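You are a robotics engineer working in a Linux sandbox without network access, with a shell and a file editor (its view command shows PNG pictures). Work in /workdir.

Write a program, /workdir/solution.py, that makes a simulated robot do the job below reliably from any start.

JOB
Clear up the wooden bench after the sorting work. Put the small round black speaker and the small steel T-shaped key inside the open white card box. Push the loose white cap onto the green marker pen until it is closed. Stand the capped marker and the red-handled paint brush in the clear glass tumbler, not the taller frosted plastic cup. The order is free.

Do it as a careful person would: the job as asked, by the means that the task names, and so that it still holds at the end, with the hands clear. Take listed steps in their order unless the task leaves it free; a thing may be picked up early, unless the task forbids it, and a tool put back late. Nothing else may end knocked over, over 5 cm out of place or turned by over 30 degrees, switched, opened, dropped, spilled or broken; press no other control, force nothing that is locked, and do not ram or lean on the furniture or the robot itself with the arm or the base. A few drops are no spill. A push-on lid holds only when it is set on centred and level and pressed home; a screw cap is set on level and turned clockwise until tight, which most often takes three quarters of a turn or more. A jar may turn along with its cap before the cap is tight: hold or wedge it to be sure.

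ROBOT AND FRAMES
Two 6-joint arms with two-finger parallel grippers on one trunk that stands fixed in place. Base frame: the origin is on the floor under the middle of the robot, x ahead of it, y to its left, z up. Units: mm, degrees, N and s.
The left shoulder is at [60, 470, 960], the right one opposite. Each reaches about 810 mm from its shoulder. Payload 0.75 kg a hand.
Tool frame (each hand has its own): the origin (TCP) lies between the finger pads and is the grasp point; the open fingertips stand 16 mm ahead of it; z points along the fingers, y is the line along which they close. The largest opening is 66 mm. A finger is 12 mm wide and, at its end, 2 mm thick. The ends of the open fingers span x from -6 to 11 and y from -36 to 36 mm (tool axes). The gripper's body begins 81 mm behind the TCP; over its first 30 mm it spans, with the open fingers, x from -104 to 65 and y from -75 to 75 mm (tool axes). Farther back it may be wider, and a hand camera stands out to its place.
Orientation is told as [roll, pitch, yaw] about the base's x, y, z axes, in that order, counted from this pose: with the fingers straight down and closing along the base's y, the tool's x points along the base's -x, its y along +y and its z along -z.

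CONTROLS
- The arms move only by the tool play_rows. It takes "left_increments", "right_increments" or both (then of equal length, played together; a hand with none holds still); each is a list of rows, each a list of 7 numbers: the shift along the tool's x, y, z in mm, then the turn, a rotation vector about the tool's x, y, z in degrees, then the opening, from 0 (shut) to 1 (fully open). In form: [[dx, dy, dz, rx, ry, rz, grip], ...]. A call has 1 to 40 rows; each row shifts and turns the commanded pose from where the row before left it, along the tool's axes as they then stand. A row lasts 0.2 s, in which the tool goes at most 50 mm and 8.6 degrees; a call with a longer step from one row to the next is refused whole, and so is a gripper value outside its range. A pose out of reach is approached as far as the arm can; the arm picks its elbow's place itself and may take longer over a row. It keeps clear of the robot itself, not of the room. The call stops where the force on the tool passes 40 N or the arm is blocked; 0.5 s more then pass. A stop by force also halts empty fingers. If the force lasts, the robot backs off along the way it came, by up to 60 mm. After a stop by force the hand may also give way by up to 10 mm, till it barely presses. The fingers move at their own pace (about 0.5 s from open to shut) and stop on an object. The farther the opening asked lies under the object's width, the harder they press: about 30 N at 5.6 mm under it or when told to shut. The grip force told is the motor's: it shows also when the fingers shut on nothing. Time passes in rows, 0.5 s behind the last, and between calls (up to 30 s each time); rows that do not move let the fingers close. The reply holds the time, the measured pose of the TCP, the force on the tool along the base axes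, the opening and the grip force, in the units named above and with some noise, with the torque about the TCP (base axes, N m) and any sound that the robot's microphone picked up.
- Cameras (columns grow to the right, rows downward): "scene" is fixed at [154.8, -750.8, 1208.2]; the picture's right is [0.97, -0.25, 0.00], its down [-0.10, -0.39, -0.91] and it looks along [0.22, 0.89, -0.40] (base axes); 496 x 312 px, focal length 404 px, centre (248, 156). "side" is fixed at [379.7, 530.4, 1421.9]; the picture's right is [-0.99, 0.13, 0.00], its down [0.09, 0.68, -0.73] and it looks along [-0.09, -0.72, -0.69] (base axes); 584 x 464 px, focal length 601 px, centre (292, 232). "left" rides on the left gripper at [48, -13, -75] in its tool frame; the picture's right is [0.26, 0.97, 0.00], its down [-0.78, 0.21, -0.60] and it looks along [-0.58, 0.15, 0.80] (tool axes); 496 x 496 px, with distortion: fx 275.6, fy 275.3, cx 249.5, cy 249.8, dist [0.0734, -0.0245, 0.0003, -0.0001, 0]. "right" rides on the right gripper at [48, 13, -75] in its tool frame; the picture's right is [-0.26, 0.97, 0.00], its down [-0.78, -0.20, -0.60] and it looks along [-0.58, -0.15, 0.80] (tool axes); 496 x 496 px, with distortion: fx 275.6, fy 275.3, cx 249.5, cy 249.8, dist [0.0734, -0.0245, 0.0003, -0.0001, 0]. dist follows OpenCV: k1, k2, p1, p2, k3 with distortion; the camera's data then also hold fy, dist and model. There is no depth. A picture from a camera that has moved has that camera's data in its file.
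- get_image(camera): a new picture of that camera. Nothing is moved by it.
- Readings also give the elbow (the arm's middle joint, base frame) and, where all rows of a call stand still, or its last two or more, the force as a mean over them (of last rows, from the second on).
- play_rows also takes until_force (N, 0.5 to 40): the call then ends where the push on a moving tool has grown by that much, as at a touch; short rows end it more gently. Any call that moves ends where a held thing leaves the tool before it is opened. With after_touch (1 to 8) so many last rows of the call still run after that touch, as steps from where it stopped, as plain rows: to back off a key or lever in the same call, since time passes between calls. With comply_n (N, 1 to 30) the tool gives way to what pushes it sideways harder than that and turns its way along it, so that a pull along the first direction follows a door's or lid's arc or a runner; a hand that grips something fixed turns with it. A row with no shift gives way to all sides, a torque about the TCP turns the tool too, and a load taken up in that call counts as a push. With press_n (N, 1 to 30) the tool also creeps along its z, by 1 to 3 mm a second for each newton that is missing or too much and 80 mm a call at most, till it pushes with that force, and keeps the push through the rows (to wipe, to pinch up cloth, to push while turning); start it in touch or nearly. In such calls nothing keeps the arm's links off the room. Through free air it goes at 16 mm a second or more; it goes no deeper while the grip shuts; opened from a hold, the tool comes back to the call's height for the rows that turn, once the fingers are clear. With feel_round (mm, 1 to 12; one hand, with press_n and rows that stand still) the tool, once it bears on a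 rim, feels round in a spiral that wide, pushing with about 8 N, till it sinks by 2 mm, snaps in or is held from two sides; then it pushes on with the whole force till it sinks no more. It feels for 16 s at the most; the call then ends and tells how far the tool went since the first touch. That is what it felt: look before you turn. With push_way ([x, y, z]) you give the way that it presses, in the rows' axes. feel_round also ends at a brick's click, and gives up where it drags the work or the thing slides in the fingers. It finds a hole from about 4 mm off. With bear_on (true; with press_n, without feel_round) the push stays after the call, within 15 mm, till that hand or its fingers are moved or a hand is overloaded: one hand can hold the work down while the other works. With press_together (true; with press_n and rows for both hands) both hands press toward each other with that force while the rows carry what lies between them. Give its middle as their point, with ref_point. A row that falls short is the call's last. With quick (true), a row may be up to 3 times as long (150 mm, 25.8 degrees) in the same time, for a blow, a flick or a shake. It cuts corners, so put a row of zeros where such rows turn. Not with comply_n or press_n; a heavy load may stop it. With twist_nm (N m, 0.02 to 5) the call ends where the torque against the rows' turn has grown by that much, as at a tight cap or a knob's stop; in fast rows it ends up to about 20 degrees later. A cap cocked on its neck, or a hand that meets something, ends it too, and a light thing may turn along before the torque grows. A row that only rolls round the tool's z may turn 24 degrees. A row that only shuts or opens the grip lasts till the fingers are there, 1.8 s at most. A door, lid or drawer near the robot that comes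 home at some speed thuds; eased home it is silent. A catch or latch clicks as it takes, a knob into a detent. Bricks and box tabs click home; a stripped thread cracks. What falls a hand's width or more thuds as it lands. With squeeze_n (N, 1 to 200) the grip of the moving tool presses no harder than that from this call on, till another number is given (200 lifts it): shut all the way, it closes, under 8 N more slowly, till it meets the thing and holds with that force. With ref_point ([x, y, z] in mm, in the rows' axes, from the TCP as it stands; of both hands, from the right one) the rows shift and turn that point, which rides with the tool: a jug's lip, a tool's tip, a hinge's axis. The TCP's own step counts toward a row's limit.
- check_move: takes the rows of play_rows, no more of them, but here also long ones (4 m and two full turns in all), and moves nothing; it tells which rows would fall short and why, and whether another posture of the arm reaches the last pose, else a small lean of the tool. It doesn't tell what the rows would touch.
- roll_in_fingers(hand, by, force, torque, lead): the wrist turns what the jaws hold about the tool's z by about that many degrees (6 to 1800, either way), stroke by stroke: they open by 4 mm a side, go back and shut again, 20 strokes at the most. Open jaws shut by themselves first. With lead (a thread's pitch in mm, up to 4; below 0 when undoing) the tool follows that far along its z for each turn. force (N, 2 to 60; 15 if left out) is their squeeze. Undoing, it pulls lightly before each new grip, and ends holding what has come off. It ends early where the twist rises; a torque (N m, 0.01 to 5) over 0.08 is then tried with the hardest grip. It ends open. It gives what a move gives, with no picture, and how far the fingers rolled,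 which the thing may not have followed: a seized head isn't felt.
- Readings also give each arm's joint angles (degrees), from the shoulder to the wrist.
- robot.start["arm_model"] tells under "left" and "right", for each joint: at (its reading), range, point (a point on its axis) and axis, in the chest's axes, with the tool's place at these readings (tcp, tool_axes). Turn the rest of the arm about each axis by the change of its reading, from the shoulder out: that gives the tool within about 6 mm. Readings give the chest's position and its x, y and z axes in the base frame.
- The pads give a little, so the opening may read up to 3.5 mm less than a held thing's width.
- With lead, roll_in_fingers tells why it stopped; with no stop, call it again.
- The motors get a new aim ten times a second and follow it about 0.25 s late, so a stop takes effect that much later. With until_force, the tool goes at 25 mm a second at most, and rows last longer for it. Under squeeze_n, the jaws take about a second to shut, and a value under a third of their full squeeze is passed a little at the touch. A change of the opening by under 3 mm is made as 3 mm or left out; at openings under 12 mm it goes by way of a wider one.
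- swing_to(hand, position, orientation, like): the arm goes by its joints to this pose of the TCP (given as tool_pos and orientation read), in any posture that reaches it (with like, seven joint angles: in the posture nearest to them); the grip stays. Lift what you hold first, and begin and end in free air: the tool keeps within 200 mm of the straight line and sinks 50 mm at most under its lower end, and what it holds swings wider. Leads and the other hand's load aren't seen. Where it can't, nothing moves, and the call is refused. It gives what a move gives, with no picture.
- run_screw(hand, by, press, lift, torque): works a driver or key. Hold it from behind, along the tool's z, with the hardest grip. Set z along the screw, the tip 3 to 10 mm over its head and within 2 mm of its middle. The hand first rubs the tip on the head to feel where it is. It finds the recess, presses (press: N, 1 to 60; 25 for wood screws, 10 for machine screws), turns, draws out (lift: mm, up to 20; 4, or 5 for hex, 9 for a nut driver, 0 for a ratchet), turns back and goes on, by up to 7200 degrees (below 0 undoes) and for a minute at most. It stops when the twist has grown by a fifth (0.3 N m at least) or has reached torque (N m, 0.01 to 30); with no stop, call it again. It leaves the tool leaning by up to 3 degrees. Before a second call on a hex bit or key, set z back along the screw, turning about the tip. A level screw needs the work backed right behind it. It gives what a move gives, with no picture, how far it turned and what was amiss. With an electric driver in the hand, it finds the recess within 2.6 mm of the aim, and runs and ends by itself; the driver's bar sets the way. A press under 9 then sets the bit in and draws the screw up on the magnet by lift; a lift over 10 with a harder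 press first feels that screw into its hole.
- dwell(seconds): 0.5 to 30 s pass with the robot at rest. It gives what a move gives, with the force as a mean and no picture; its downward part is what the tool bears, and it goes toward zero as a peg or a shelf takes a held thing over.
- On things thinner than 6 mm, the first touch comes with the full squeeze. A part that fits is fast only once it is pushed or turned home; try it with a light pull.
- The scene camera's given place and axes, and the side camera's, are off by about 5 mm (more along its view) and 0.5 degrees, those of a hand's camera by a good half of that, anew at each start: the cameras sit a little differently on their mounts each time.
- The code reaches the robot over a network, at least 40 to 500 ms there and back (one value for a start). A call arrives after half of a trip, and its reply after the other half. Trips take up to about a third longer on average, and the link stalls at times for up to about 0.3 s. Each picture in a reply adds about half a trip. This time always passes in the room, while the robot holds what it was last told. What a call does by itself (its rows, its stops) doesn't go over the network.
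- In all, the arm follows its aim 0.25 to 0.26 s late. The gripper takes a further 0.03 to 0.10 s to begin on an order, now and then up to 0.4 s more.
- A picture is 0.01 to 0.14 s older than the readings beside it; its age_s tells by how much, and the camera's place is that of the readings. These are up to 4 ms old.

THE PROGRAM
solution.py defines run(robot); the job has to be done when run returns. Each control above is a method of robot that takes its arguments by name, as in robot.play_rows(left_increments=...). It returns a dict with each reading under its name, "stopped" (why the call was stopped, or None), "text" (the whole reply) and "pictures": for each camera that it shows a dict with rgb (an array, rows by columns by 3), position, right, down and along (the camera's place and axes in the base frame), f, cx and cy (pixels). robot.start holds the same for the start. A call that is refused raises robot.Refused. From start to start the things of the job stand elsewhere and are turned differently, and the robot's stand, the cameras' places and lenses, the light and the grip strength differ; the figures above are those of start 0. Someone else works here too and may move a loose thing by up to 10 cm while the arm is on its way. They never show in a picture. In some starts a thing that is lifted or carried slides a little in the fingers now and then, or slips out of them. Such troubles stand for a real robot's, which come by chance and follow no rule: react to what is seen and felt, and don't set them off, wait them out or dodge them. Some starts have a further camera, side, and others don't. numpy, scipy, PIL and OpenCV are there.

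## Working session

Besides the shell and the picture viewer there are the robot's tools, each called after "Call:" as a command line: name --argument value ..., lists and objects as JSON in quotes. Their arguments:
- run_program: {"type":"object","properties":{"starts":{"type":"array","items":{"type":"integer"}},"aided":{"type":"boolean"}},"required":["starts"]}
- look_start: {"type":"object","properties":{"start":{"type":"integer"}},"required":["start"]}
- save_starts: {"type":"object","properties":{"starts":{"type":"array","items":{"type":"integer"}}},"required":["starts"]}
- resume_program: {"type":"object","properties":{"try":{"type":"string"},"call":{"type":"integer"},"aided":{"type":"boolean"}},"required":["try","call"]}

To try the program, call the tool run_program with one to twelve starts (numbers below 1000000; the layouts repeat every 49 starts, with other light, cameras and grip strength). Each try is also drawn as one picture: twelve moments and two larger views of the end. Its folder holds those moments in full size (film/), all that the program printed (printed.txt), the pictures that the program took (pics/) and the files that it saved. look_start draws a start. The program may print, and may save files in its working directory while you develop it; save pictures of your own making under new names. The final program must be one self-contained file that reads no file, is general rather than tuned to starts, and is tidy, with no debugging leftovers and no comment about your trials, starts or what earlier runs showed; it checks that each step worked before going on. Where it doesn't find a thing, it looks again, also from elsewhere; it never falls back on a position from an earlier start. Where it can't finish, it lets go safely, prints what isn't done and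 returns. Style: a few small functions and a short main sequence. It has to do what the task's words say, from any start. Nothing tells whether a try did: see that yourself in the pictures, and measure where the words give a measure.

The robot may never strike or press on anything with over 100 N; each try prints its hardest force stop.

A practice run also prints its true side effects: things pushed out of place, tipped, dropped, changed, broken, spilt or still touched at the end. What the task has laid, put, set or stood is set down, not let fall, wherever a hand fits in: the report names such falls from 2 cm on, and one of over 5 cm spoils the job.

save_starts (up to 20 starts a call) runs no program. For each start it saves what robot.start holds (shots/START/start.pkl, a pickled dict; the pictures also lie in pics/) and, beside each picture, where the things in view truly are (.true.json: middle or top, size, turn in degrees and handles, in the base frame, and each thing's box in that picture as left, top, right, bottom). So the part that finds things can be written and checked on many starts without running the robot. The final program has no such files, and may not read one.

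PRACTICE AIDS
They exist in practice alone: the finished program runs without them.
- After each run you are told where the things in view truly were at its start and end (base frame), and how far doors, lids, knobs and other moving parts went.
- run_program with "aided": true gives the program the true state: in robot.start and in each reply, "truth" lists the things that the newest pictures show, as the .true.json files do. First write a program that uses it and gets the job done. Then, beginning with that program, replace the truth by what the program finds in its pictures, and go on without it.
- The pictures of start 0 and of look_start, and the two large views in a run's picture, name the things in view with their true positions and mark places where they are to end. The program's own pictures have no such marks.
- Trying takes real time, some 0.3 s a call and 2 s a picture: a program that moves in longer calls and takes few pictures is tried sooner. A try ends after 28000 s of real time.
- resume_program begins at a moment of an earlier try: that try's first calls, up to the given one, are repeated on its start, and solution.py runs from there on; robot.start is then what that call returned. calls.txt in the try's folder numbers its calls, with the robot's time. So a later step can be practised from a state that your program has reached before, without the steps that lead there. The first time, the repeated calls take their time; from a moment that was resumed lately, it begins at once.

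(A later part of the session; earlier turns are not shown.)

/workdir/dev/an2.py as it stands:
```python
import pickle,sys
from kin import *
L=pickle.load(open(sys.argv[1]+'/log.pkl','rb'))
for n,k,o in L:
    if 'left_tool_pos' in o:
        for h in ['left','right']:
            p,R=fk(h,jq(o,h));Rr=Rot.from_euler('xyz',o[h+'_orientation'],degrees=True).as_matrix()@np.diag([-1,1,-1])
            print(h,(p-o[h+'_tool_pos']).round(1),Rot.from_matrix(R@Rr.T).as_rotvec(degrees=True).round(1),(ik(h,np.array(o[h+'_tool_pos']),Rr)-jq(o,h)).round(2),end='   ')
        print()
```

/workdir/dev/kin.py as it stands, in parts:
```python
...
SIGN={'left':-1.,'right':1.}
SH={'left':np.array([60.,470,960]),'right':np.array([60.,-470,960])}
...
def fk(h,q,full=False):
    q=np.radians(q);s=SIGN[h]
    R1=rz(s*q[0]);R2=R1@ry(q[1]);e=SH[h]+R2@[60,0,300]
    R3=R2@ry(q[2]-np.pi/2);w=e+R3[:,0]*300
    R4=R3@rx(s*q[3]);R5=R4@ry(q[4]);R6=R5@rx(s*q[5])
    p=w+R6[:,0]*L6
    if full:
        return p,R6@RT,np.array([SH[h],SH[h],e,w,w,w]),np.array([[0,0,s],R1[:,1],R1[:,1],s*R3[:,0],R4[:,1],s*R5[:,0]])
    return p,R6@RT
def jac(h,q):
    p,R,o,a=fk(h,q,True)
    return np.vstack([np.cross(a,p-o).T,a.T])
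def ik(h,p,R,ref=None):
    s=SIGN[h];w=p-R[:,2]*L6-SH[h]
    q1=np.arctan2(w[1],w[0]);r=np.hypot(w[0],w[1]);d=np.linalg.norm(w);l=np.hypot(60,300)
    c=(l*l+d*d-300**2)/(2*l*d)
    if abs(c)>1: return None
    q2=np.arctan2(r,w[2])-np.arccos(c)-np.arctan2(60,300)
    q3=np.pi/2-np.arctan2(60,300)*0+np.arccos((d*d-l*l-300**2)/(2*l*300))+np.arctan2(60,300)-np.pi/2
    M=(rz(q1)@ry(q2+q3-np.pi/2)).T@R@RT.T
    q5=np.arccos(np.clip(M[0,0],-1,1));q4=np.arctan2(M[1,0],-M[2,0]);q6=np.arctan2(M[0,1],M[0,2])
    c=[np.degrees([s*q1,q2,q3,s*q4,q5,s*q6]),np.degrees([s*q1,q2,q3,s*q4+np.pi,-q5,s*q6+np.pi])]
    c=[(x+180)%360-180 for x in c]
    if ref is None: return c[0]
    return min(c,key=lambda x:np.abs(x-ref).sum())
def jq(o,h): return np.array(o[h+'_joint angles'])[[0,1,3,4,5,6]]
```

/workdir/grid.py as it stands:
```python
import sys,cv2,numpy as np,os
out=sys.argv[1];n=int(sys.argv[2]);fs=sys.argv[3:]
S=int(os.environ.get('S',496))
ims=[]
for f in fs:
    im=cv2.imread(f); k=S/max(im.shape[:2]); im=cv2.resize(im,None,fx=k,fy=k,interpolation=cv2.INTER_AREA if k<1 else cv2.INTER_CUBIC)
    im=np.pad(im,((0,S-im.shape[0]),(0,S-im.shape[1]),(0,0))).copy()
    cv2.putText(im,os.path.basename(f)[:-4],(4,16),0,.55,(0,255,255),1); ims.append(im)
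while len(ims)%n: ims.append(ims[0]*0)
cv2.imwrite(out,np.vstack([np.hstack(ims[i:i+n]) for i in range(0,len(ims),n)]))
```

```bash
cd /workdir; sed -i 's/\[60,0,300\]/[59.55,0,300]/; s/np.hypot(60,300)/np.hypot(59.55,300)/; s/arctan2(60,300)/arctan2(59.55,300)/g' dev/kin.py; python3 dev/an2.py runs/004_start1 | head -4
cat > dev/exp2.py <<'E'
import pickle
LOG=[]
R0=np.diag([-1.,1,-1])
def E(r,p,y): return Rot.from_euler('xyz',[r,p,y],degrees=True).as_matrix()@R0
LO=np.array([-170,-100,8,-170,-100,-170]);HI=np.array([170,66,172,170,120,170])
class B:
    def __init__(s,robot):
        s.r=robot;s.last=robot.start;s.grip={'left':1.,'right':1.}
        s.cmd={h:s.pose(h) for h in SH};LOG.append(('start',{},robot.start,dict(s.cmd)))
    def call(s,name,**k):
        o=getattr(s.r,name)(**k);LOG.append((name,k,o,dict(s.cmd)))
        if 'left_tool_pos' in o: s.last=o
        return o
    def pose(s,h):
        return np.array(s.last[h+'_tool_pos']),Rot.from_euler('xyz',s.last[h+'_orientation'],degrees=True).as_matrix()@R0
    def qc(s,h): return ik(h,*s.cmd[h],ref=jq(s.last,h))
    def goq(s,h,q,v=35,w=7,hold=1,**k):
        q0=s.qc(h);n=1
        while True:
            P=[s.cmd[h]]+[fk(h,q0+(q-q0)*(i+1)/n) for i in range(n)]
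            rows=[[*(a[1].T@(b[0]-a[0])),*Rot.from_matrix(a[1].T@b[1]).as_rotvec(degrees=True),s.grip[h]] for a,b in zip(P,P[1:])]
            r=np.array(rows)
            if np.linalg.norm(r[:,:3],axis=1).max()<=v and np.linalg.norm(r[:,3:6],axis=1).max()<=w: break
            n+=1
        s.cmd[h]=P[-1]
        rows=r.tolist()+[[0,0,0,0,0,0,s.grip[h]]]*hold
        for i in range(0,len(rows),40):
            o=s.call('play_rows',**{h+'_increments':rows[i:i+40]},**k)
        if o['stopped']: print('STOP',o['stopped'])
        return o
    def pic(s,c): return s.call('get_image',camera=c)
def run(robot):
    b=B(robot);rng=np.random.default_rng(int(robot.start['left_tool_pos'][0]*10))
    try:
        for h,o in (('left','right'),('right','left')):
            s=-SIGN[h]
            b.goq(o,ik(o,np.array([330,-s*420.,1100]),E(0,0,0)))
            for i in range(30):
                while True:
                    p=np.array([rng.uniform(330,440),s*rng.uniform(-80,300),rng.uniform(900,1000)])
                    R=Rot.from_rotvec([rng.uniform(-45,45),rng.uniform(-30,20),0],degrees=True).as_matrix()@E(0,0,rng.uniform(-100,100))
                    q=ik(h,p,R)
                    if q is not None and (q>LO).all() and (q<HI).all() and abs(q[4])>25 and abs(q[3])<100: break
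                b.goq(h,q);b.pic(h)
                for j in range(2):
                    b.goq(h,np.clip(b.qc(h)+rng.normal(0,1.0,6)*[1,1,1,2,2,2],LO,HI))
                    if j==1 and i%2==0: b.pic(h)
        b.pic('scene');b.pic('side')
    finally:
        pickle.dump(LOG,open('log.pkl','wb'))
E
cat dev/kin.py dev/exp2.py > solution.py
```

```text
left [ 0.1  0.2 -0.1] [0. 0. 0.] [ 0.02  0.01 -0.03  0.01  0.01  0.02]   right [ 0.2  0.  -0. ] [ 0.  -0.   0.1] [ 0.02  0.01 -0.02  0.01  0.07  0.11]   
left [-0.1  0.   0.2] [-0.   0.1 -0.1] [ 0.02 -0.01  0.05 -0.08 -0.11  0.11]   right [ 0.1 -0.3 -0.5] [-0.1  0.1  0.1] [ 0.05 -0.07  0.02 -0.03 -0.12  0.13]   
left [-0.5 -0.4  0.5] [ 0.   0.1 -0.1] [-0.04 -0.01  0.11 -0.08 -0.16  0.05]   right [ 0.1 -0.3 -0.4] [-0.1  0.1  0.1] [ 0.05 -0.08  0.04 -0.03 -0.14  0.13]   
left [-0.5  0.4 -0.5] [0.  0.1 0.1] [-0.    0.02 -0.14 -0.04  0.04 -0.05]   right [ 0.1 -0.3 -0.4] [-0.1  0.1  0.1] [ 0.05 -0.08  0.04 -0.03 -0.14  0.13]   
```

Call:
run_program --starts '[1,3,7]'

```text
start 1: the program ran to its end; ended at 317 s after 274 calls; force stops 0; side effects: none; picture: runs/005_start1/film.png
truly, at the start (base frame, mm): small black speaker middle [503.0, -99.0, 742.0], turned 157.0 degrees; white card insert top [523.0, 15.0, 736.0], turned 176.0 degrees; small steel t key middle [425.0, -173.0, 738.0], turned 55.0 degrees; green marker middle [345.0, -25.0, 743.0], turned 0.0 degrees; glass tumbler middle [500.0, 130.0, 780.0], turned -90.0 degrees; narrow red paint brush middle [383.0, 275.0, 741.0], turned -97.0 degrees; marker cap middle [345.0, 102.0, 752.0], turned -90.0 degrees; frosted plastic cup middle [588.0, 110.0, 797.0], turned -90.0 degrees; black three-way socket wrench middle [515.0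, 285.0, 742.0], turned -90.0 degrees; white card insert middle [523.0, 15.0, 763.0], turned 176.0 degrees; pale grey light switch middle [427.0, -302.0, 740.0], turned -73.0 degrees; black webbing strap middle [416.0, -338.0, 743.0], its own corners [[414.0, -465.0, 735.0], [406.0, -305.0, 747.0], [387.0, -282.0, 741.0], [384.0, -458.0, 735.0]], 88% lying open
truly, at the end (base frame, mm): small black speaker middle [503.0, -99.0, 742.0], turned 157.0 degrees; white card insert top [523.0, 15.0, 736.0], turned 176.0 degrees; small steel t key middle [425.0, -173.0, 738.0], turned 55.0 degrees; green marker middle [345.0, -25.0, 743.0], turned 0.0 degrees; glass tumbler middle [500.0, 130.0, 780.0], turned -90.0 degrees; narrow red paint brush middle [383.0, 275.0, 741.0], turned -97.0 degrees; pale grey light switch middle [427.0, -302.0, 740.0], turned -73.0 degrees; black webbing strap middle [416.0, -338.0, 743.0], its own corners [[414.0, -465.0, 735.0], [406.0, -305.0, 747.0], [387.0, -282.0, 741.0], [384.0, -458.0, 735.0]], 88% lying open; red perfume bottle middle [571.0, -271.0, 749.0], turned 35.0 degrees; black trim bar middle [570.0, -170.0, 741.0], turned 0.0 degrees; blue bottle opener middle [546.0, -343.0, 736.0], turned -150.0 degrees; white card insert middle [523.0, 15.0, 763.0], turned 176.0 degrees; big led bulb middle [520.0, -483.0, 765.0], turned -76.0 degrees; black power adapter middle [451.0, -539.0, 749.0], turned 176.0 degrees; grey battery cover middle [590.0, -517.0, 741.0], turned -133.0 degrees; marker cap middle [345.0, 102.0, 752.0], turned -90.0 degrees
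truly, parts that move: perfume bottle sprayer slides from 0 (shut) to 2 (open) mm: -0 at the start, -0 to -0 on the way, -0 at the end

start 3: the program ran to its end; ended at 448 s after 274 calls; force stops 0; side effects: none; picture: runs/005_start3/film.png
truly, at the start (base frame, mm): small black speaker middle [435.0, -130.0, 742.0], turned 64.0 degrees; white card insert top [582.0, -36.0, 736.0], turned -100.0 degrees; small steel t key middle [412.0, -51.0, 738.0], turned -120.0 degrees; green marker middle [345.0, -25.0, 743.0], turned 0.0 degrees; glass tumbler middle [500.0, 130.0, 780.0], turned -90.0 degrees; narrow red paint brush middle [397.0, 92.0, 741.0], turned -90.0 degrees; marker cap middle [345.0, 102.0, 752.0], turned -90.0 degrees; pale grey light switch middle [427.0, -302.0, 740.0], turned -73.0 degrees; black webbing strap middle [416.0, -338.0, 743.0], its own corners [[414.0, -466.0, 735.0], [406.0, -305.0, 747.0], [387.0, -282.0, 741.0], [384.0, -459.0, 735.0]], 88% lying open; black trim bar middle [570.0, -170.0, 741.0], turned 0.0 degrees; red perfume bottle middle [571.0, -271.0, 749.0], turned 35.0 degrees; frosted plastic cup middle [588.0, 110.0, 797.0], turned -90.0 degrees; white card insert middle [582.0, -36.0, 763.0], turned -100.0 degrees; perfume bottle sprayer middle [612.0, -242.0, 749.0], slid to -0.0 (shut 0.0, open 2.0); blue bottle opener middle [545.0, -343.0, 736.0], turned -150.0 degrees; black three-way socket wrench middle [515.0, 285.0, 742.0], turned -90.0 degrees
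truly, at the end (base frame, mm): small black speaker middle [435.0, -130.0, 742.0], turned 64.0 degrees; white card insert top [582.0, -36.0, 736.0], turned -100.0 degrees; small steel t key middle [412.0, -51.0, 738.0], turned -120.0 degrees; green marker middle [345.0, -25.0, 743.0], turned 0.0 degrees; glass tumbler middle [500.0, 130.0, 780.0], turned -90.0 degrees; narrow red paint brush middle [397.0, 92.0, 741.0], turned -90.0 degrees; pale grey light switch middle [427.0, -302.0, 740.0], turned -73.0 degrees; black webbing strap middle [416.0, -338.0, 743.0], its own corners [[414.0, -466.0, 735.0], [406.0, -305.0, 747.0], [387.0, -282.0, 741.0], [384.0, -459.0, 735.0]], 88% lying open; red perfume bottle middle [571.0, -271.0, 749.0], turned 35.0 degrees; black trim bar middle [570.0, -170.0, 741.0], turned 0.0 degrees; blue bottle opener middle [545.0, -343.0, 736.0], turned -150.0 degrees; white card insert middle [582.0, -36.0, 763.0], turned -100.0 degrees; big led bulb middle [520.0, -483.0, 765.0], turned -76.0 degrees; black power adapter middle [451.0, -539.0, 749.0], turned 176.0 degrees; marker cap middle [345.0, 102.0, 752.0], turned -90.0 degrees; frosted plastic cup middle [588.0, 110.0, 797.0], turned -90.0 degrees
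truly, parts that move: perfume bottle sprayer slides from 0 (shut) to 2 (open) mm: -0 at the start, -0 to -0 on the way, -0 at the end

start 7: the program ran to its end; ended at 328 s after 274 calls; force stops 0; side effects: none; picture: runs/005_start7/film.png
truly, at the start (base frame, mm): small black speaker middle [386.0, -196.0, 742.0], turned 47.0 degrees; white card insert top [567.0, -98.0, 736.0], turned 9.0 degrees; small steel t key middle [455.0, -44.0, 738.0], turned 151.0 degrees; green marker middle [345.0, -25.0, 743.0], turned 0.0 degrees; glass tumbler middle [500.0, 130.0, 780.0], turned -90.0 degrees; narrow red paint brush middle [409.0, 129.0, 741.0], turned 103.0 degrees; marker cap middle [345.0, 102.0, 752.0], turned -90.0 degrees; frosted plastic cup middle [588.0, 110.0, 797.0], turned -90.0 degrees; pale grey light switch middle [427.0, -302.0, 740.0], turned -73.0 degrees; black three-way socket wrench middle [515.0, 285.0, 742.0], turned -90.0 degrees; black webbing strap middle [416.0, -338.0, 743.0], its own corners [[414.0, -465.0, 735.0], [406.0, -305.0, 747.0], [387.0, -282.0, 741.0], [384.0, -458.0, 735.0]], 88% lying open; white card insert middle [567.0, -98.0, 763.0], turned 9.0 degrees; black trim bar middle [570.0, -170.0, 741.0], turned 0.0 degrees; red perfume bottle middle [571.0, -271.0, 749.0], turned 35.0 degrees
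truly, at the end (base frame, mm): small black speaker middle [386.0, -196.0, 742.0], turned 47.0 degrees; white card insert top [567.0, -98.0, 736.0], turned 9.0 degrees; small steel t key middle [455.0, -44.0, 738.0], turned 151.0 degrees; green marker middle [345.0, -25.0, 743.0], turned 0.0 degrees; glass tumbler middle [500.0, 130.0, 780.0], turned -90.0 degrees; narrow red paint brush middle [409.0, 129.0, 741.0], turned 103.0 degrees; black webbing strap middle [416.0, -338.0, 743.0], its own corners [[414.0, -465.0, 735.0], [406.0, -305.0, 747.0], [387.0, -282.0, 741.0], [384.0, -458.0, 735.0]], 88% lying open; pale grey light switch middle [427.0, -302.0, 740.0], turned -73.0 degrees; blue bottle opener middle [546.0, -343.0, 736.0], turned -150.0 degrees; red perfume bottle middle [571.0, -271.0, 749.0], turned 35.0 degrees; big led bulb middle [520.0, -483.0, 765.0], turned -76.0 degrees; black power adapter middle [451.0, -539.0, 749.0], turned 176.0 degrees; black trim bar middle [570.0, -170.0, 741.0], turned 0.0 degrees; white card insert middle [567.0, -98.0, 763.0], turned 9.0 degrees; blue plastic clip middle [474.0, -581.0, 744.0], turned -178.0 degrees; grey battery cover middle [590.0, -517.0, 741.0], turned -133.0 degrees
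truly, parts that move: perfume bottle sprayer slides from 0 (shut) to 2 (open) mm: -0 at the start, -0 to -0 on the way, -0 at the end
```

```bash
cd /workdir; ls runs; cat runs/*start3/printed.txt | head
```

```text
004_start1
005_start1
005_start3
005_start7
```

```bash
cd /workdir; cat > dev/an3.py <<'E'
import pickle,sys
from kin import *
np.set_printoptions(linewidth=200,suppress=True,precision=2)
for run in sys.argv[1:]:
  L=pickle.load(open(run+'/log.pkl','rb'))
  for h in ['left','right']:
    D=[];prev=None
    for n,k,o,cmd in L:
        if n=='play_rows' and h+'_increments' in k:
            q=jq(o,h);qc=ik(h,*cmd[h],ref=q)
            J=jac(h,q);J[:3]/=1000
            tau=J.T@np.r_[o[h+'_wrist_force'],o[h+'_torque']]
            if prev is not None: D.append([qc,q,qc-prev[0],q-prev[1],tau])
            prev=qc,q
    D=np.array(D)
    e=D[:,0]-D[:,1]
    print(run,h)
    for j in range(6):
        big=np.abs(D[:,2,j])>6
        pos=big&(D[:,2,j]>0);neg=big&(D[:,2,j]<0)
        A=np.c_[e[:,j],np.ones(len(e))];c=np.linalg.lstsq(A,D[:,4,j],rcond=None)[0]
        print(' j',j+1,'pos %.2f+-%.2f neg %.2f+-%.2f'%(e[pos,j].mean(),e[pos,j].std(),e[neg,j].mean(),e[neg,j].std()),'tau fit',c,'res %.3f'%(A@c-D[:,4,j]).std())
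  if run==sys.argv[1]:
    for i in range(24): print(D[i,2],D[i,3],e[i])
E
python3 dev/an3.py runs/005_start{1,3,7}
```

```text
runs/005_start1 left
 j 1 pos 0.21+-0.09 neg -0.05+-0.15 tau fit [-1.26  0.07] res 1.056
 j 2 pos 0.50+-0.20 neg -1.28+-0.37 tau fit [-0.3   0.67] res 1.684
 j 3 pos 0.34+-0.26 neg -0.38+-0.26 tau fit [-6.18  0.21] res 2.980
 j 4 pos -0.06+-0.35 neg -0.29+-0.19 tau fit [-0.28 -0.07] res 0.396
 j 5 pos 0.22+-0.20 neg -0.20+-0.20 tau fit [ 1.88 -0.03] res 2.746
 j 6 pos 0.31+-0.20 neg -0.14+-0.16 tau fit [-0.02 -0.  ] res 0.049
runs/005_start1 right
 j 1 pos 0.13+-0.10 neg -0.00+-0.13 tau fit [-0.88 -0.09] res 1.020
 j 2 pos 0.54+-0.21 neg -1.40+-0.33 tau fit [-0.17  0.9 ] res 1.776
 j 3 pos 0.52+-0.19 neg -0.27+-0.34 tau fit [-4.19  1.16] res 3.631
 j 4 pos -0.28+-0.39 neg -0.61+-0.25 tau fit [-0.21 -0.09] res 0.395
 j 5 pos 0.23+-0.21 neg -0.43+-0.34 tau fit [-0.14  0.34] res 2.888
 j 6 pos 0.39+-0.32 neg 0.21+-0.35 tau fit [-0.04  0.01] res 0.060
[ 29.76  47.29 -13.6  -18.76   5.68  53.25] [ 30.5  45.8 -13.1 -18.8   5.8  53.7] [ 0.16  0.68 -0.34 -0.66  0.23  0.34]
[-1.61 -0.39 -1.34  0.17 -4.83 -1.12] [-1.4  0.1 -1.7  0.  -4.2 -1.2] [-0.06  0.18  0.02 -0.49 -0.4   0.42]
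[ 0.31 -0.02  1.74  1.25  1.8   1.83] [0.1 0.  1.  1.  1.2 1.9] [ 0.15  0.16  0.76 -0.24  0.2   0.35]
[  8.12  12.51 -34.82  15.49   2.78  30.18] [  8.1  12.1 -33.8  15.4   2.8  30.1] [ 0.17  0.57 -0.26 -0.15  0.18  0.42]
[-1.07  0.14 -1.45  0.84  1.53  2.6 ] [-0.8  0.3 -1.7  0.8  1.8  2.5] [-0.1   0.41 -0.01 -0.1  -0.08  0.52]
[ 1.48  0.05  0.21 -1.92 -0.19  1.02] [ 1.1  0.1  0.  -1.4  0.   1.3] [ 0.28  0.37  0.21 -0.62 -0.27  0.25]
[ 11.1    5.8  -19.76   4.66   4.56 -84.21] [ 11.2   6.1 -20.    3.8   4.6 -83.9] [ 0.18  0.07  0.45  0.24 -0.31 -0.06]
[ 0.68  0.83 -0.56  0.49 -2.29 -1.87] [ 0.8  1.6 -2.1  0.4 -1.1 -1.6] [ 0.06 -0.69  1.98  0.34 -1.5  -0.33]
[ 1.41 -0.12  0.43  0.08 -1.98  2.07] [ 1.3 -0.1  0.6  0.3 -2.4  1.6] [ 0.17 -0.71  1.81  0.11 -1.08  0.14]
[-29.27 -24.56  62.3   38.65 -39.57 -60.56] [-28.9 -23.6  63.4  38.7 -40.1 -60.2] [-0.2  -1.67  0.71  0.07 -0.55 -0.22]
[ 0.68 -0.01  1.09  1.49  1.07  2.18] [ 0.3 -0.1  1.3  1.8  0.5  1.5] [ 0.17 -1.58  0.5  -0.24  0.02  0.46]
[ 0.16  0.76  0.04 -0.02  1.3  -0.33] [0.1 0.  0.  0.  1.5 0. ] [ 0.23 -0.82  0.55 -0.26 -0.18  0.13]
[ -3.13 -20.42  18.13 -34.49 -10.23 153.88] [ -2.9 -20.2  18.4 -33.7 -10.5 152.9] [ 0.   -1.04  0.28 -1.05  0.09  1.11]
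[ 0.35 -0.42 -0.92  0.3   0.42  2.8 ] [ 0.1 -0.3 -0.1 -0.1  0.3  2.9] [ 0.25 -1.16 -0.54 -0.65  0.21  1.01]
[ 1.26  1.07 -0.92 -5.13 -2.5   0.1 ] [ 1.2  0.  -0.8 -4.6 -2.2  0.4] [ 0.31 -0.09 -0.66 -1.18 -0.09  0.71]
[  9.49  -3.71   7.5  -33.41  -2.64 -35.81] [  9.4  -2.8   6.3 -33.5  -2.7 -35.5] [ 0.4  -1.    0.54 -1.09 -0.03  0.39]
[-1.15 -0.13 -0.67 -0.04  2.98  0.03] [-0.6 -0.1  0.1 -0.2  2.5 -0.2] [-0.15 -1.03 -0.23 -0.93  0.45  0.62]
[-0.83  0.66  1.04 -3.76  0.11 -2.27] [-0.9 -0.1  0.3 -3.7  0.5 -2. ] [-0.09 -0.28  0.51 -0.98  0.06  0.35]
[   0.06   27.67  -49.51   79.29   20.33 -108.27] [  -0.1   27.   -48.8   78.1   20.6 -107.7] [ 0.07  0.39 -0.2   0.21 -0.21 -0.21]
[-1.01 -0.69 -0.71  1.66 -0.49 -0.02] [-0.9  0.1 -0.8  1.8 -0.1 -0.1] [-0.04 -0.4  -0.11  0.07 -0.6  -0.13]
[ 0.13 -0.75 -2.13  2.89 -0.65 -0.4 ] [ 0.   0.  -2.   2.8 -0.6 -0.4] [ 0.09 -1.15 -0.25  0.16 -0.65 -0.13]
[-15.61 -17.17  23.08 -27.66  13.67  51.62] [-15.5 -17.   22.4 -26.9  12.9  50.9] [-0.02 -1.31  0.44 -0.6   0.12  0.59]
[1.19 1.87 1.02 1.25 1.44 1.54] [0.8 0.2 0.8 0.9 1.6 1.7] [ 0.37  0.36  0.66 -0.25 -0.03  0.43]
[-0.21 -1.83 -1.17 -1.36 -1.17  0.79] [ 0.   0.  -0.4 -0.9 -0.5  0.7] [ 0.17 -1.47 -0.11 -0.71 -0.71  0.52]
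runs/005_start3 left
 j 1 pos 0.08+-0.14 neg 0.04+-0.34 tau fit [-0.32 -0.2 ] res 1.095
 j 2 pos 0.87+-0.21 neg -0.81+-0.35 tau fit [-0.51  0.98] res 1.975
 j 3 pos 0.08+-0.18 neg -0.92+-0.48 tau fit [-4.92 -1.43] res 3.331
 j 4 pos -0.53+-0.44 neg -0.44+-0.30 tau fit [-0.14 -0.  ] res 0.410
 j 5 pos 0.38+-0.28 neg -0.28+-0.30 tau fit [0.35 0.42] res 2.812
 j 6 pos 0.22+-0.34 neg 0.07+-0.44 tau fit [-0.05 -0.  ] res 0.053
runs/005_start3 right
 j 1 pos 0.07+-0.16 neg -0.18+-0.18 tau fit [-0.95 -0.22] res 0.981
 j 2 pos 0.63+-0.32 neg -1.39+-0.33 tau fit [-0.24  0.46] res 1.589
 j 3 pos 0.23+-0.22 neg -0.35+-0.45 tau fit [-4.89  0.4 ] res 3.489
 j 4 pos 0.19+-0.30 neg 0.06+-0.33 tau fit [-0.24  0.03] res 0.350
 j 5 pos 0.09+-0.36 neg -0.31+-0.23 tau fit [-1.03  0.22] res 2.772
 j 6 pos 0.20+-0.18 neg -0.36+-0.25 tau fit [-0.1 -0. ] res 0.053
runs/005_start7 left
 j 1 pos 0.13+-0.09 neg -0.05+-0.19 tau fit [-0.32  0.14] res 1.203
 j 2 pos 0.55+-0.39 neg -1.36+-0.29 tau fit [-0.25  0.67] res 1.827
 j 3 pos 0.47+-0.22 neg -0.49+-0.67 tau fit [-2.9   0.12] res 3.813
 j 4 pos -0.13+-0.22 neg -0.35+-0.17 tau fit [-0.18  0.  ] res 0.464
 j 5 pos 0.19+-0.33 neg -0.40+-0.26 tau fit [-0.28 -0.16] res 2.975
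 j 6 pos 0.44+-0.20 neg -0.13+-0.18 tau fit [-0.08  0.  ] res 0.047
runs/005_start7 right
 j 1 pos 0.22+-0.17 neg -0.03+-0.25 tau fit [-1.03  0.12] res 1.174
 j 2 pos 0.71+-0.18 neg -1.51+-0.32 tau fit [-0.24  0.65] res 1.706
 j 3 pos 0.40+-0.30 neg -0.60+-0.33 tau fit [-5.95  0.22] res 2.972
 j 4 pos -0.02+-0.32 neg -0.21+-0.17 tau fit [-0.32  0.05] res 0.368
 j 5 pos 0.29+-0.30 neg -0.40+-0.33 tau fit [-0.29  0.4 ] res 2.908
 j 6 pos 0.46+-0.22 neg 0.07+-0.35 tau fit [-0.06  0.01] res 0.054
```

```bash
cd /workdir; f=$(ls runs/005_start3/pics/*left.png | sed -n '2p;8p;14p;20p'); g=$(ls runs/005_start3/pics/*right.png | sed -n '2p;8p;14p;20p'); S=400 python3 grid.py v/a.png 4 $f $g
cat > dev/sfm.py <<'E'
import pickle,sys,cv2,time
from kin import *
from scipy.optimize import least_squares
from scipy.sparse import lil_matrix
def views(run):
    L=pickle.load(open(run+'/log.pkl','rb'));V=[];last=None
    for n,k,o,cmd in L:
        if 'left_tool_pos' in o: last=o
        for c,p in o.get('pictures',{}).items():
            v=dict(c=c,p=p,R=np.array([p['right'],p['down'],p['along']]).T,t=np.array(p['position']))
            v['R']=Rot.from_matrix(v['R']).as_matrix()
            if c in SH: v['q']=jq(last,c);v['qc']=ik(c,*cmd[c],ref=v['q'])
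            V.append(v)
    return V
def norm(p,uv):
    K=np.array([[p['f'],0,p['cx']],[0,p.get('fy',p['f']),p['cy']],[0,0,1]])
    return cv2.undistortPoints(np.array(uv,float).reshape(-1,1,2),K,np.array(p.get('dist',np.zeros(5)),float)).reshape(-1,2)
if __name__=='__main__':
    run=sys.argv[1];V=[v for v in views(run) if v['c'] in SH]
    sift=cv2.SIFT_create(1500,contrastThreshold=0.012)
    mask={}
    for h in SH:
        a=np.array([v['p']['rgb'].mean(2) for v in V if v['c']==h])
        mask[h]=cv2.erode((np.percentile(a,90,axis=0)>70).astype('u1'),np.ones((13,13)))
    for v in V:
        g=cv2.GaussianBlur(cv2.cvtColor(v['p']['rgb'],cv2.COLOR_RGB2GRAY),(0,0),.7)
        k,d=sift.detectAndCompute(g,mask[v['c']]);v['x']=norm(v['p'],[a.pt for a in k]);v['d']=np.sqrt(d/d.sum(1,keepdims=True))
    print('feat',np.median([len(v['x']) for v in V]))
    par={}
    def find(a):
        while par.setdefault(a,a)!=a: par[a]=par[par[a]];a=par[a]
        return a
    for i in range(len(V)):
        for j in range(i):
            S=V[i]['d']@V[j]['d'].T;b=S.argmax(1);s2=np.partition(S,-2,axis=1)[:,-2];s1=S.max(1)
            ok=((2-2*s1)<0.55*(2-2*s2))&(S.argmax(0)[b]==np.arange(len(b)))
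            a=np.nonzero(ok)[0];b=b[ok]
            if len(a)<12: continue
            Em,inl=cv2.findEssentialMat(V[i]['x'][a],V[j]['x'][b],np.eye(3),cv2.RANSAC,.999,1.2/275)
            if Em is None or inl.sum()<12: continue
            for u,w in zip(a[inl[:,0]>0],b[inl[:,0]>0]): par[find((i,u))]=find((j,w))
    T={}
    for a in list(par): T.setdefault(find(a),[]).append(a)
    T=[t for t in T.values() if len(t)>=4 and len({i for i,u in t})==len(t)]
    print('tracks',len(T),sum(map(len,T)))
    pickle.dump(([{k:v[k] for k in('c','R','t','q','qc')} for v in V],[[(i,V[i]['x'][u]) for i,u in t] for t in T]),open(run+'/tracks.pkl','wb'))
E
for s in 1 3 7; do python3 dev/sfm.py runs/005_start$s; done
```

```text
feat 1175.5
tracks 4482 38440
feat 1050.0
tracks 3813 32916
feat 916.0
tracks 3545 30676
```

View /workdir/v/a.png

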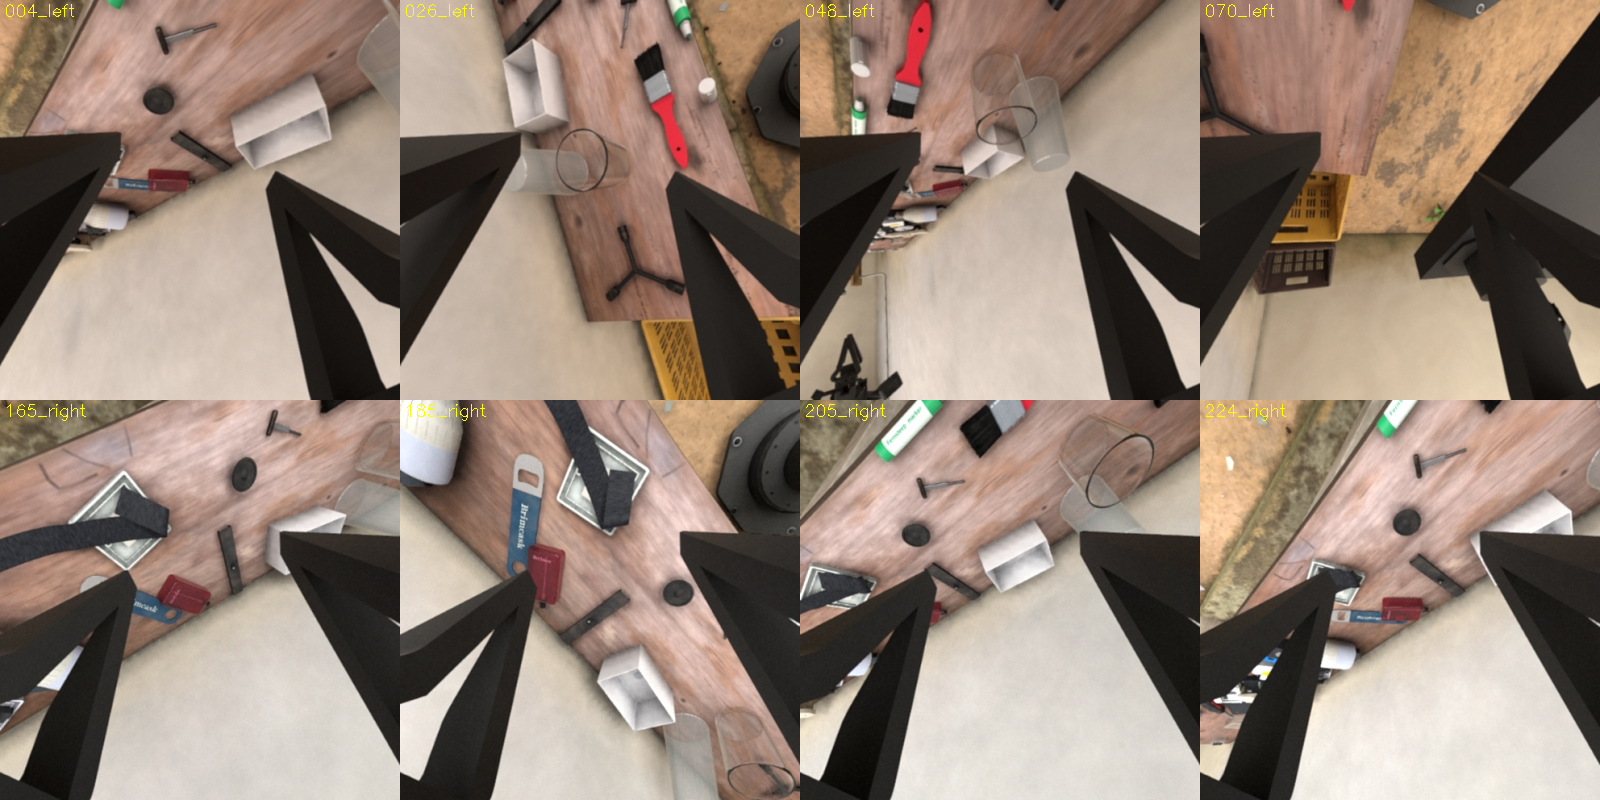

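```bash
cd /workdir; cat > dev/ba.py <<'E'
import pickle,sys
from kin import *
import scipy.sparse as sp
np.set_printoptions(linewidth=200,suppress=True,precision=2)
def skew(v):
    z=np.zeros(len(v));return np.stack([z,-v[:,2],v[:,1],v[:,2],z,-v[:,0],-v[:,1],v[:,0],z],1).reshape(-1,3,3)
def solve(run):
    V,T=pickle.load(open(run+'/tracks.pkl','rb'))
    vi=np.array([i for t in T for i,x in t]);x=np.array([x for t in T for i,x in t]);pi=np.array([k for k,t in enumerate(T) for _ in t])
    R=np.array([v['R'] for v in V]);t=np.array([v['t'] for v in V]);R0=R.copy();t0=t.copy();n=len(V);m=len(T)
    d=np.einsum('nij,nj->ni',R[vi],np.c_[x,np.ones(len(x))]);d/=np.linalg.norm(d,axis=1)[:,None]
    P=np.eye(3)-d[:,:,None]*d[:,None]
    A=np.zeros((m,3,3));b=np.zeros((m,3));np.add.at(A,pi,P+1e-3*np.eye(3));np.add.at(b,pi,np.einsum('nij,nj->ni',P,t[vi])+1e-3*(t[vi]+400*d))
    X=np.linalg.solve(A,b[...,None])[...,0];X0=X.copy()
    for it,sc in enumerate([30]*4+[10]*4+[3]*4+[1]*6+[.6]*10):
        D=X[pi]-t[vi];c=np.einsum('nji,nj->ni',R[vi],D);z=np.maximum(c[:,2],20)
        r=(c[:,:2]/z[:,None]-x)*275;e=np.linalg.norm(r,axis=1);w=1/(1+(e/sc)**2)*(c[:,2]>40)/.4**2
        Jc=np.zeros((len(x),2,3));Jc[:,0,0]=Jc[:,1,1]=275/z;Jc[:,:,2]=-275*c[:,:2]/z[:,None]**2
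        JX=Jc@R[vi].transpose(0,2,1);Jv=np.concatenate([-JX,JX@skew(D)],2)
        U=np.zeros((n,6,6));np.add.at(U,vi,w[:,None,None]*Jv.transpose(0,2,1)@Jv)
        gv=np.zeros((n,6));np.add.at(gv,vi,np.einsum('n,nij,ni->nj',w,Jv,r))
        W=np.array([1/15.**2]*3+[1/.07**2]*3);U+=np.diag(W);gv+=W*np.c_[t-t0,Rot.from_matrix(R@R0.transpose(0,2,1)).as_rotvec()]
        Vv=np.zeros((m,3,3));np.add.at(Vv,pi,w[:,None,None]*JX.transpose(0,2,1)@JX);Vv+=np.eye(3)/100**2
        gx=np.zeros((m,3));np.add.at(gx,pi,np.einsum('n,nij,ni->nj',w,JX,r))
        Wm=w[:,None,None]*Jv.transpose(0,2,1)@JX
        rr=(vi[:,None,None]*6+np.arange(6)[:,None]+0*np.arange(3));cc=(pi[:,None,None]*3+np.arange(3)+0*np.arange(6)[:,None])
        Ws=sp.csr_matrix((Wm.ravel(),(rr.ravel(),cc.ravel())),shape=(6*n,3*m));Vi=sp.bsr_matrix((np.linalg.inv(Vv),np.arange(m),np.arange(m+1)))
        Y=Ws@Vi;S=sp.block_diag(list(U)).toarray()-(Y@Ws.T).toarray()
        dv=-np.linalg.solve(S,gv.ravel()-Y@gx.ravel());dX=-(Vi@(gx.ravel()+Ws.T@dv))
        dv=dv.reshape(n,6);t+=dv[:,:3];R=Rot.from_rotvec(dv[:,3:]).as_matrix()@R;X+=dX.reshape(m,3)
    print(run,'med err',np.median(e),'inl',(e<1.5).mean())
    cnt=np.bincount(vi[e<1.5],minlength=n)
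    pickle.dump((V,R,t,X,cnt),open(run+'/ba.pkl','wb'))
if __name__=='__main__':
    for r in sys.argv[1:]: solve(r)
E
time python3 dev/ba.py runs/005_start{1,3,7}
cat > dev/fit.py <<'E'
import pickle,sys
from kin import *
from scipy.optimize import least_squares
np.set_printoptions(linewidth=200,suppress=True,precision=2)
def grav(h,q):
    p,R,o,a=fk(h,q,True)
    pts=[(o[1]+o[2])/2,(o[2]+o[3])/2,o[3]+R[:,2]*75];m=[.9,.8,.9]
    tau=np.zeros(6)
    for j in range(6):
        for k in range(3):
            if j<[2,4,6][k]: tau[j]+=a[j]@np.cross(pts[k]-o[j],[0,0,-9.81*m[k]])/1000
    return tau
for run in sys.argv[1:]:
    V,R,t,X,cnt=pickle.load(open(run+'/ba.pkl','rb'))
    ok=[i for i in range(len(V)) if cnt[i]>60]
    mount={}
    for h in SH:
        M=[]
        for v in V:
            if v['c']==h:
                p,Rt=fk(h,v['q']);M.append(np.r_[Rt.T@(v['t']-p),Rot.from_matrix(Rt.T@v['R']).as_rotvec()])
        mount[h]=np.mean(M,0)
    G=np.array([grav(v['c'],v['q']) for v in V])
    def res(z,mode):
        out=[]
        for i in ok:
            v=V[i];h=v['c'];a=z[7:31+0] if h=='left' else z[31:55]
            dq=a[:6]+a[12:18]*G[i]+a[18:24]*np.tanh(G[i]/.05)
            p,Rt=fk(h,v['q']+dq)
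            tc=p+Rt@(mount[h][:3]+a[6:9]);Rc=Rt@Rot.from_rotvec(a[9:12],degrees=True).as_matrix()@Rot.from_rotvec(mount[h][3:]).as_matrix()
            Rg=Rot.from_rotvec(z[3:6],degrees=True).as_matrix();c0=np.array([350,0,950])
            tt=Rg@(t[i]-c0)*(1+z[6]/100)+c0+z[:3]
            out.append(np.r_[tt-tc,Rot.from_matrix(Rg@R[i]@Rc.T).as_rotvec(degrees=True)*4])
        s=np.array([3]*6+[3]*3+[.3]*3+[1e-3 if mode<1 else 5]*6+[1e-3 if mode<2 else 2]*6)
        return np.r_[np.ravel(out),z[7:31]/s,z[31:55]/s]
    for mode in (0,1,2):
        f=least_squares(res,np.zeros(55),args=(mode,),loss='soft_l1',x_scale='jac')
        r=f.fun[:len(ok)*6].reshape(-1,6)
        print(run,mode,len(ok),'rms',(np.sqrt((r**2).mean(0))/[1,1,1,4,4,4]),'gauge',f.x[:7])
        if mode>0:
          for a in (f.x[7:31],f.x[31:]): print('   off',a[:6],'mount',a[6:12],'k',a[12:18],'bl',a[18:])
E
time python3 dev/fit.py runs/005_start{1,3,7}
```

```text
runs/005_start1 med err 0.25564077482046155 inl 0.9167273673257024
runs/005_start3 med err 0.28406063879982646 inl 0.9011726819783692
runs/005_start7 med err 0.28137551712253633 inl 0.9052027643760595
runs/005_start1 0 92 rms [0.45 0.38 0.39 0.06 0.07 0.06] gauge [ -3.54  11.44 -13.74   1.65   2.04   0.34  14.83]
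runs/005_start1 1 92 rms [0.43 0.38 0.34 0.06 0.07 0.06] gauge [ -3.61  11.68 -13.43   1.67   1.99   0.37  14.81]
   off [-1.15 -0.51  0.35  0.25  3.65 -2.07] mount [ 0.16  0.23 -0.59 -0.06  0.12  0.01] k [-0.    0.03  0.11  0.08  0.01  0.  ] bl [ 0. -0.  0. -0. -0. -0.]
   off [ 0.19 -0.01 -0.38  2.59 -0.67 -1.96] mount [-4.01 -0.58  5.59  0.11  0.13 -0.02] k [-0.   -0.    0.09 -0.09 -0.03 -0.  ] bl [ 0. -0. -0.  0. -0.  0.]
runs/005_start1 2 92 rms [0.43 0.37 0.35 0.06 0.07 0.06] gauge [ -3.56  11.68 -13.46   1.67   1.99   0.38  14.82]
   off [-1.15 -0.34  0.24  0.24  3.64 -2.06] mount [ 0.16  0.22 -0.59 -0.05  0.12  0.01] k [ 0.    0.03  0.11  0.31  0.02 -0.  ] bl [-0.   -0.15  0.11 -0.05 -0.   -0.  ]
   off [ 0.18  0.   -0.25  2.59 -0.67 -1.97] mount [-4.02 -0.59  5.59  0.12  0.12 -0.02] k [ 0.   -0.    0.09 -0.13  0.13  0.  ] bl [-0.    0.   -0.11  0.01 -0.04  0.  ]
runs/005_start3 0 91 rms [0.36 0.3  0.43 0.07 0.08 0.07] gauge [  2.06   2.62 -11.12  -0.61  -0.86   1.37   8.28]
runs/005_start3 1 91 rms [0.35 0.29 0.41 0.07 0.08 0.07] gauge [  2.14   2.51 -11.18  -0.62  -0.84   1.36   8.29]
   off [-1.14 -0.09  1.    2.31 -0.43 -1.88] mount [-1.55  1.91  3.29 -0.16 -0.06  0.01] k [ 0.   -0.01 -0.19 -0.12  0.11  0.  ] bl [ 0. -0.  0. -0.  0. -0.]
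   off [ 1.08  0.16 -0.02 -2.44 -2.03 -3.18] mount [-0.75 -1.68  2.34  0.13 -0.02 -0.01] k [ 0.   -0.    0.04 -0.01 -0.08 -0.  ] bl [ 0.  0. -0.  0.  0.  0.]
runs/005_start3 2 91 rms [0.34 0.29 0.41 0.07 0.08 0.07] gauge [  2.17   2.52 -11.25  -0.62  -0.83   1.36   8.29]
   off [-1.14 -0.05  0.71  2.32 -0.42 -1.89] mount [-1.54  1.91  3.3  -0.16 -0.06  0.01] k [ 0.   -0.01 -0.2  -0.03 -0.05 -0.  ] bl [ 0.   -0.02  0.31 -0.02  0.04 -0.  ]
   off [ 1.08  0.13 -0.04 -2.44 -2.04 -3.18] mount [-0.74 -1.65  2.35  0.13 -0.01 -0.01] k [ 0.   -0.01  0.04 -0.01 -0.42 -0.  ] bl [ 0.    0.06 -0.02  0.    0.06  0.  ]
runs/005_start7 0 92 rms [0.5  0.42 0.44 0.08 0.07 0.05] gauge [-0.82 -4.93 -3.56 -1.12  0.85 -1.5   7.19]
runs/005_start7 1 92 rms [0.49 0.42 0.37 0.07 0.07 0.05] gauge [-0.74 -5.23 -3.33 -1.13  0.81 -1.55  7.2 ]
   off [-0.49 -0.46 -0.19  3.22 -2.19 -1.66] mount [-0.54 -0.22 -0.46 -0.14  0.09  0.02] k [ 0.    0.01  0.14 -0.24  0.05  0.  ] bl [-0. -0. -0.  0.  0. -0.]
   off [-0.79 -0.91  0.61  0.12  0.21  3.31] mount [ 3.22  1.86 -0.71  0.16 -0.07  0.01] k [-0.    0.02  0.08  0.03 -0.16  0.  ] bl [ 0. -0.  0. -0. -0.  0.]
runs/005_start7 2 92 rms [0.48 0.42 0.37 0.07 0.07 0.05] gauge [-0.76 -5.24 -3.33 -1.13  0.81 -1.55  7.2 ]
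   off [-0.49 -0.32 -0.13  3.22 -2.18 -1.66] mount [-0.55 -0.21 -0.46 -0.14  0.09  0.02] k [-0.    0.01  0.14 -0.26  0.03  0.  ] bl [-0.   -0.14 -0.06  0.    0.01  0.  ]
   off [-0.79 -0.64  0.43  0.12  0.21  3.31] mount [ 3.22  1.86 -0.71  0.16 -0.07  0.01] k [ 0.    0.02  0.08  0.12 -0.08  0.  ] bl [-0.   -0.28  0.19 -0.02 -0.02  0.  ]
real	0m18.396s
user	0m16.661s
sys	0m0.300s

real	1m36.941s
user	1m43.255s
sys	0m0.350s
```

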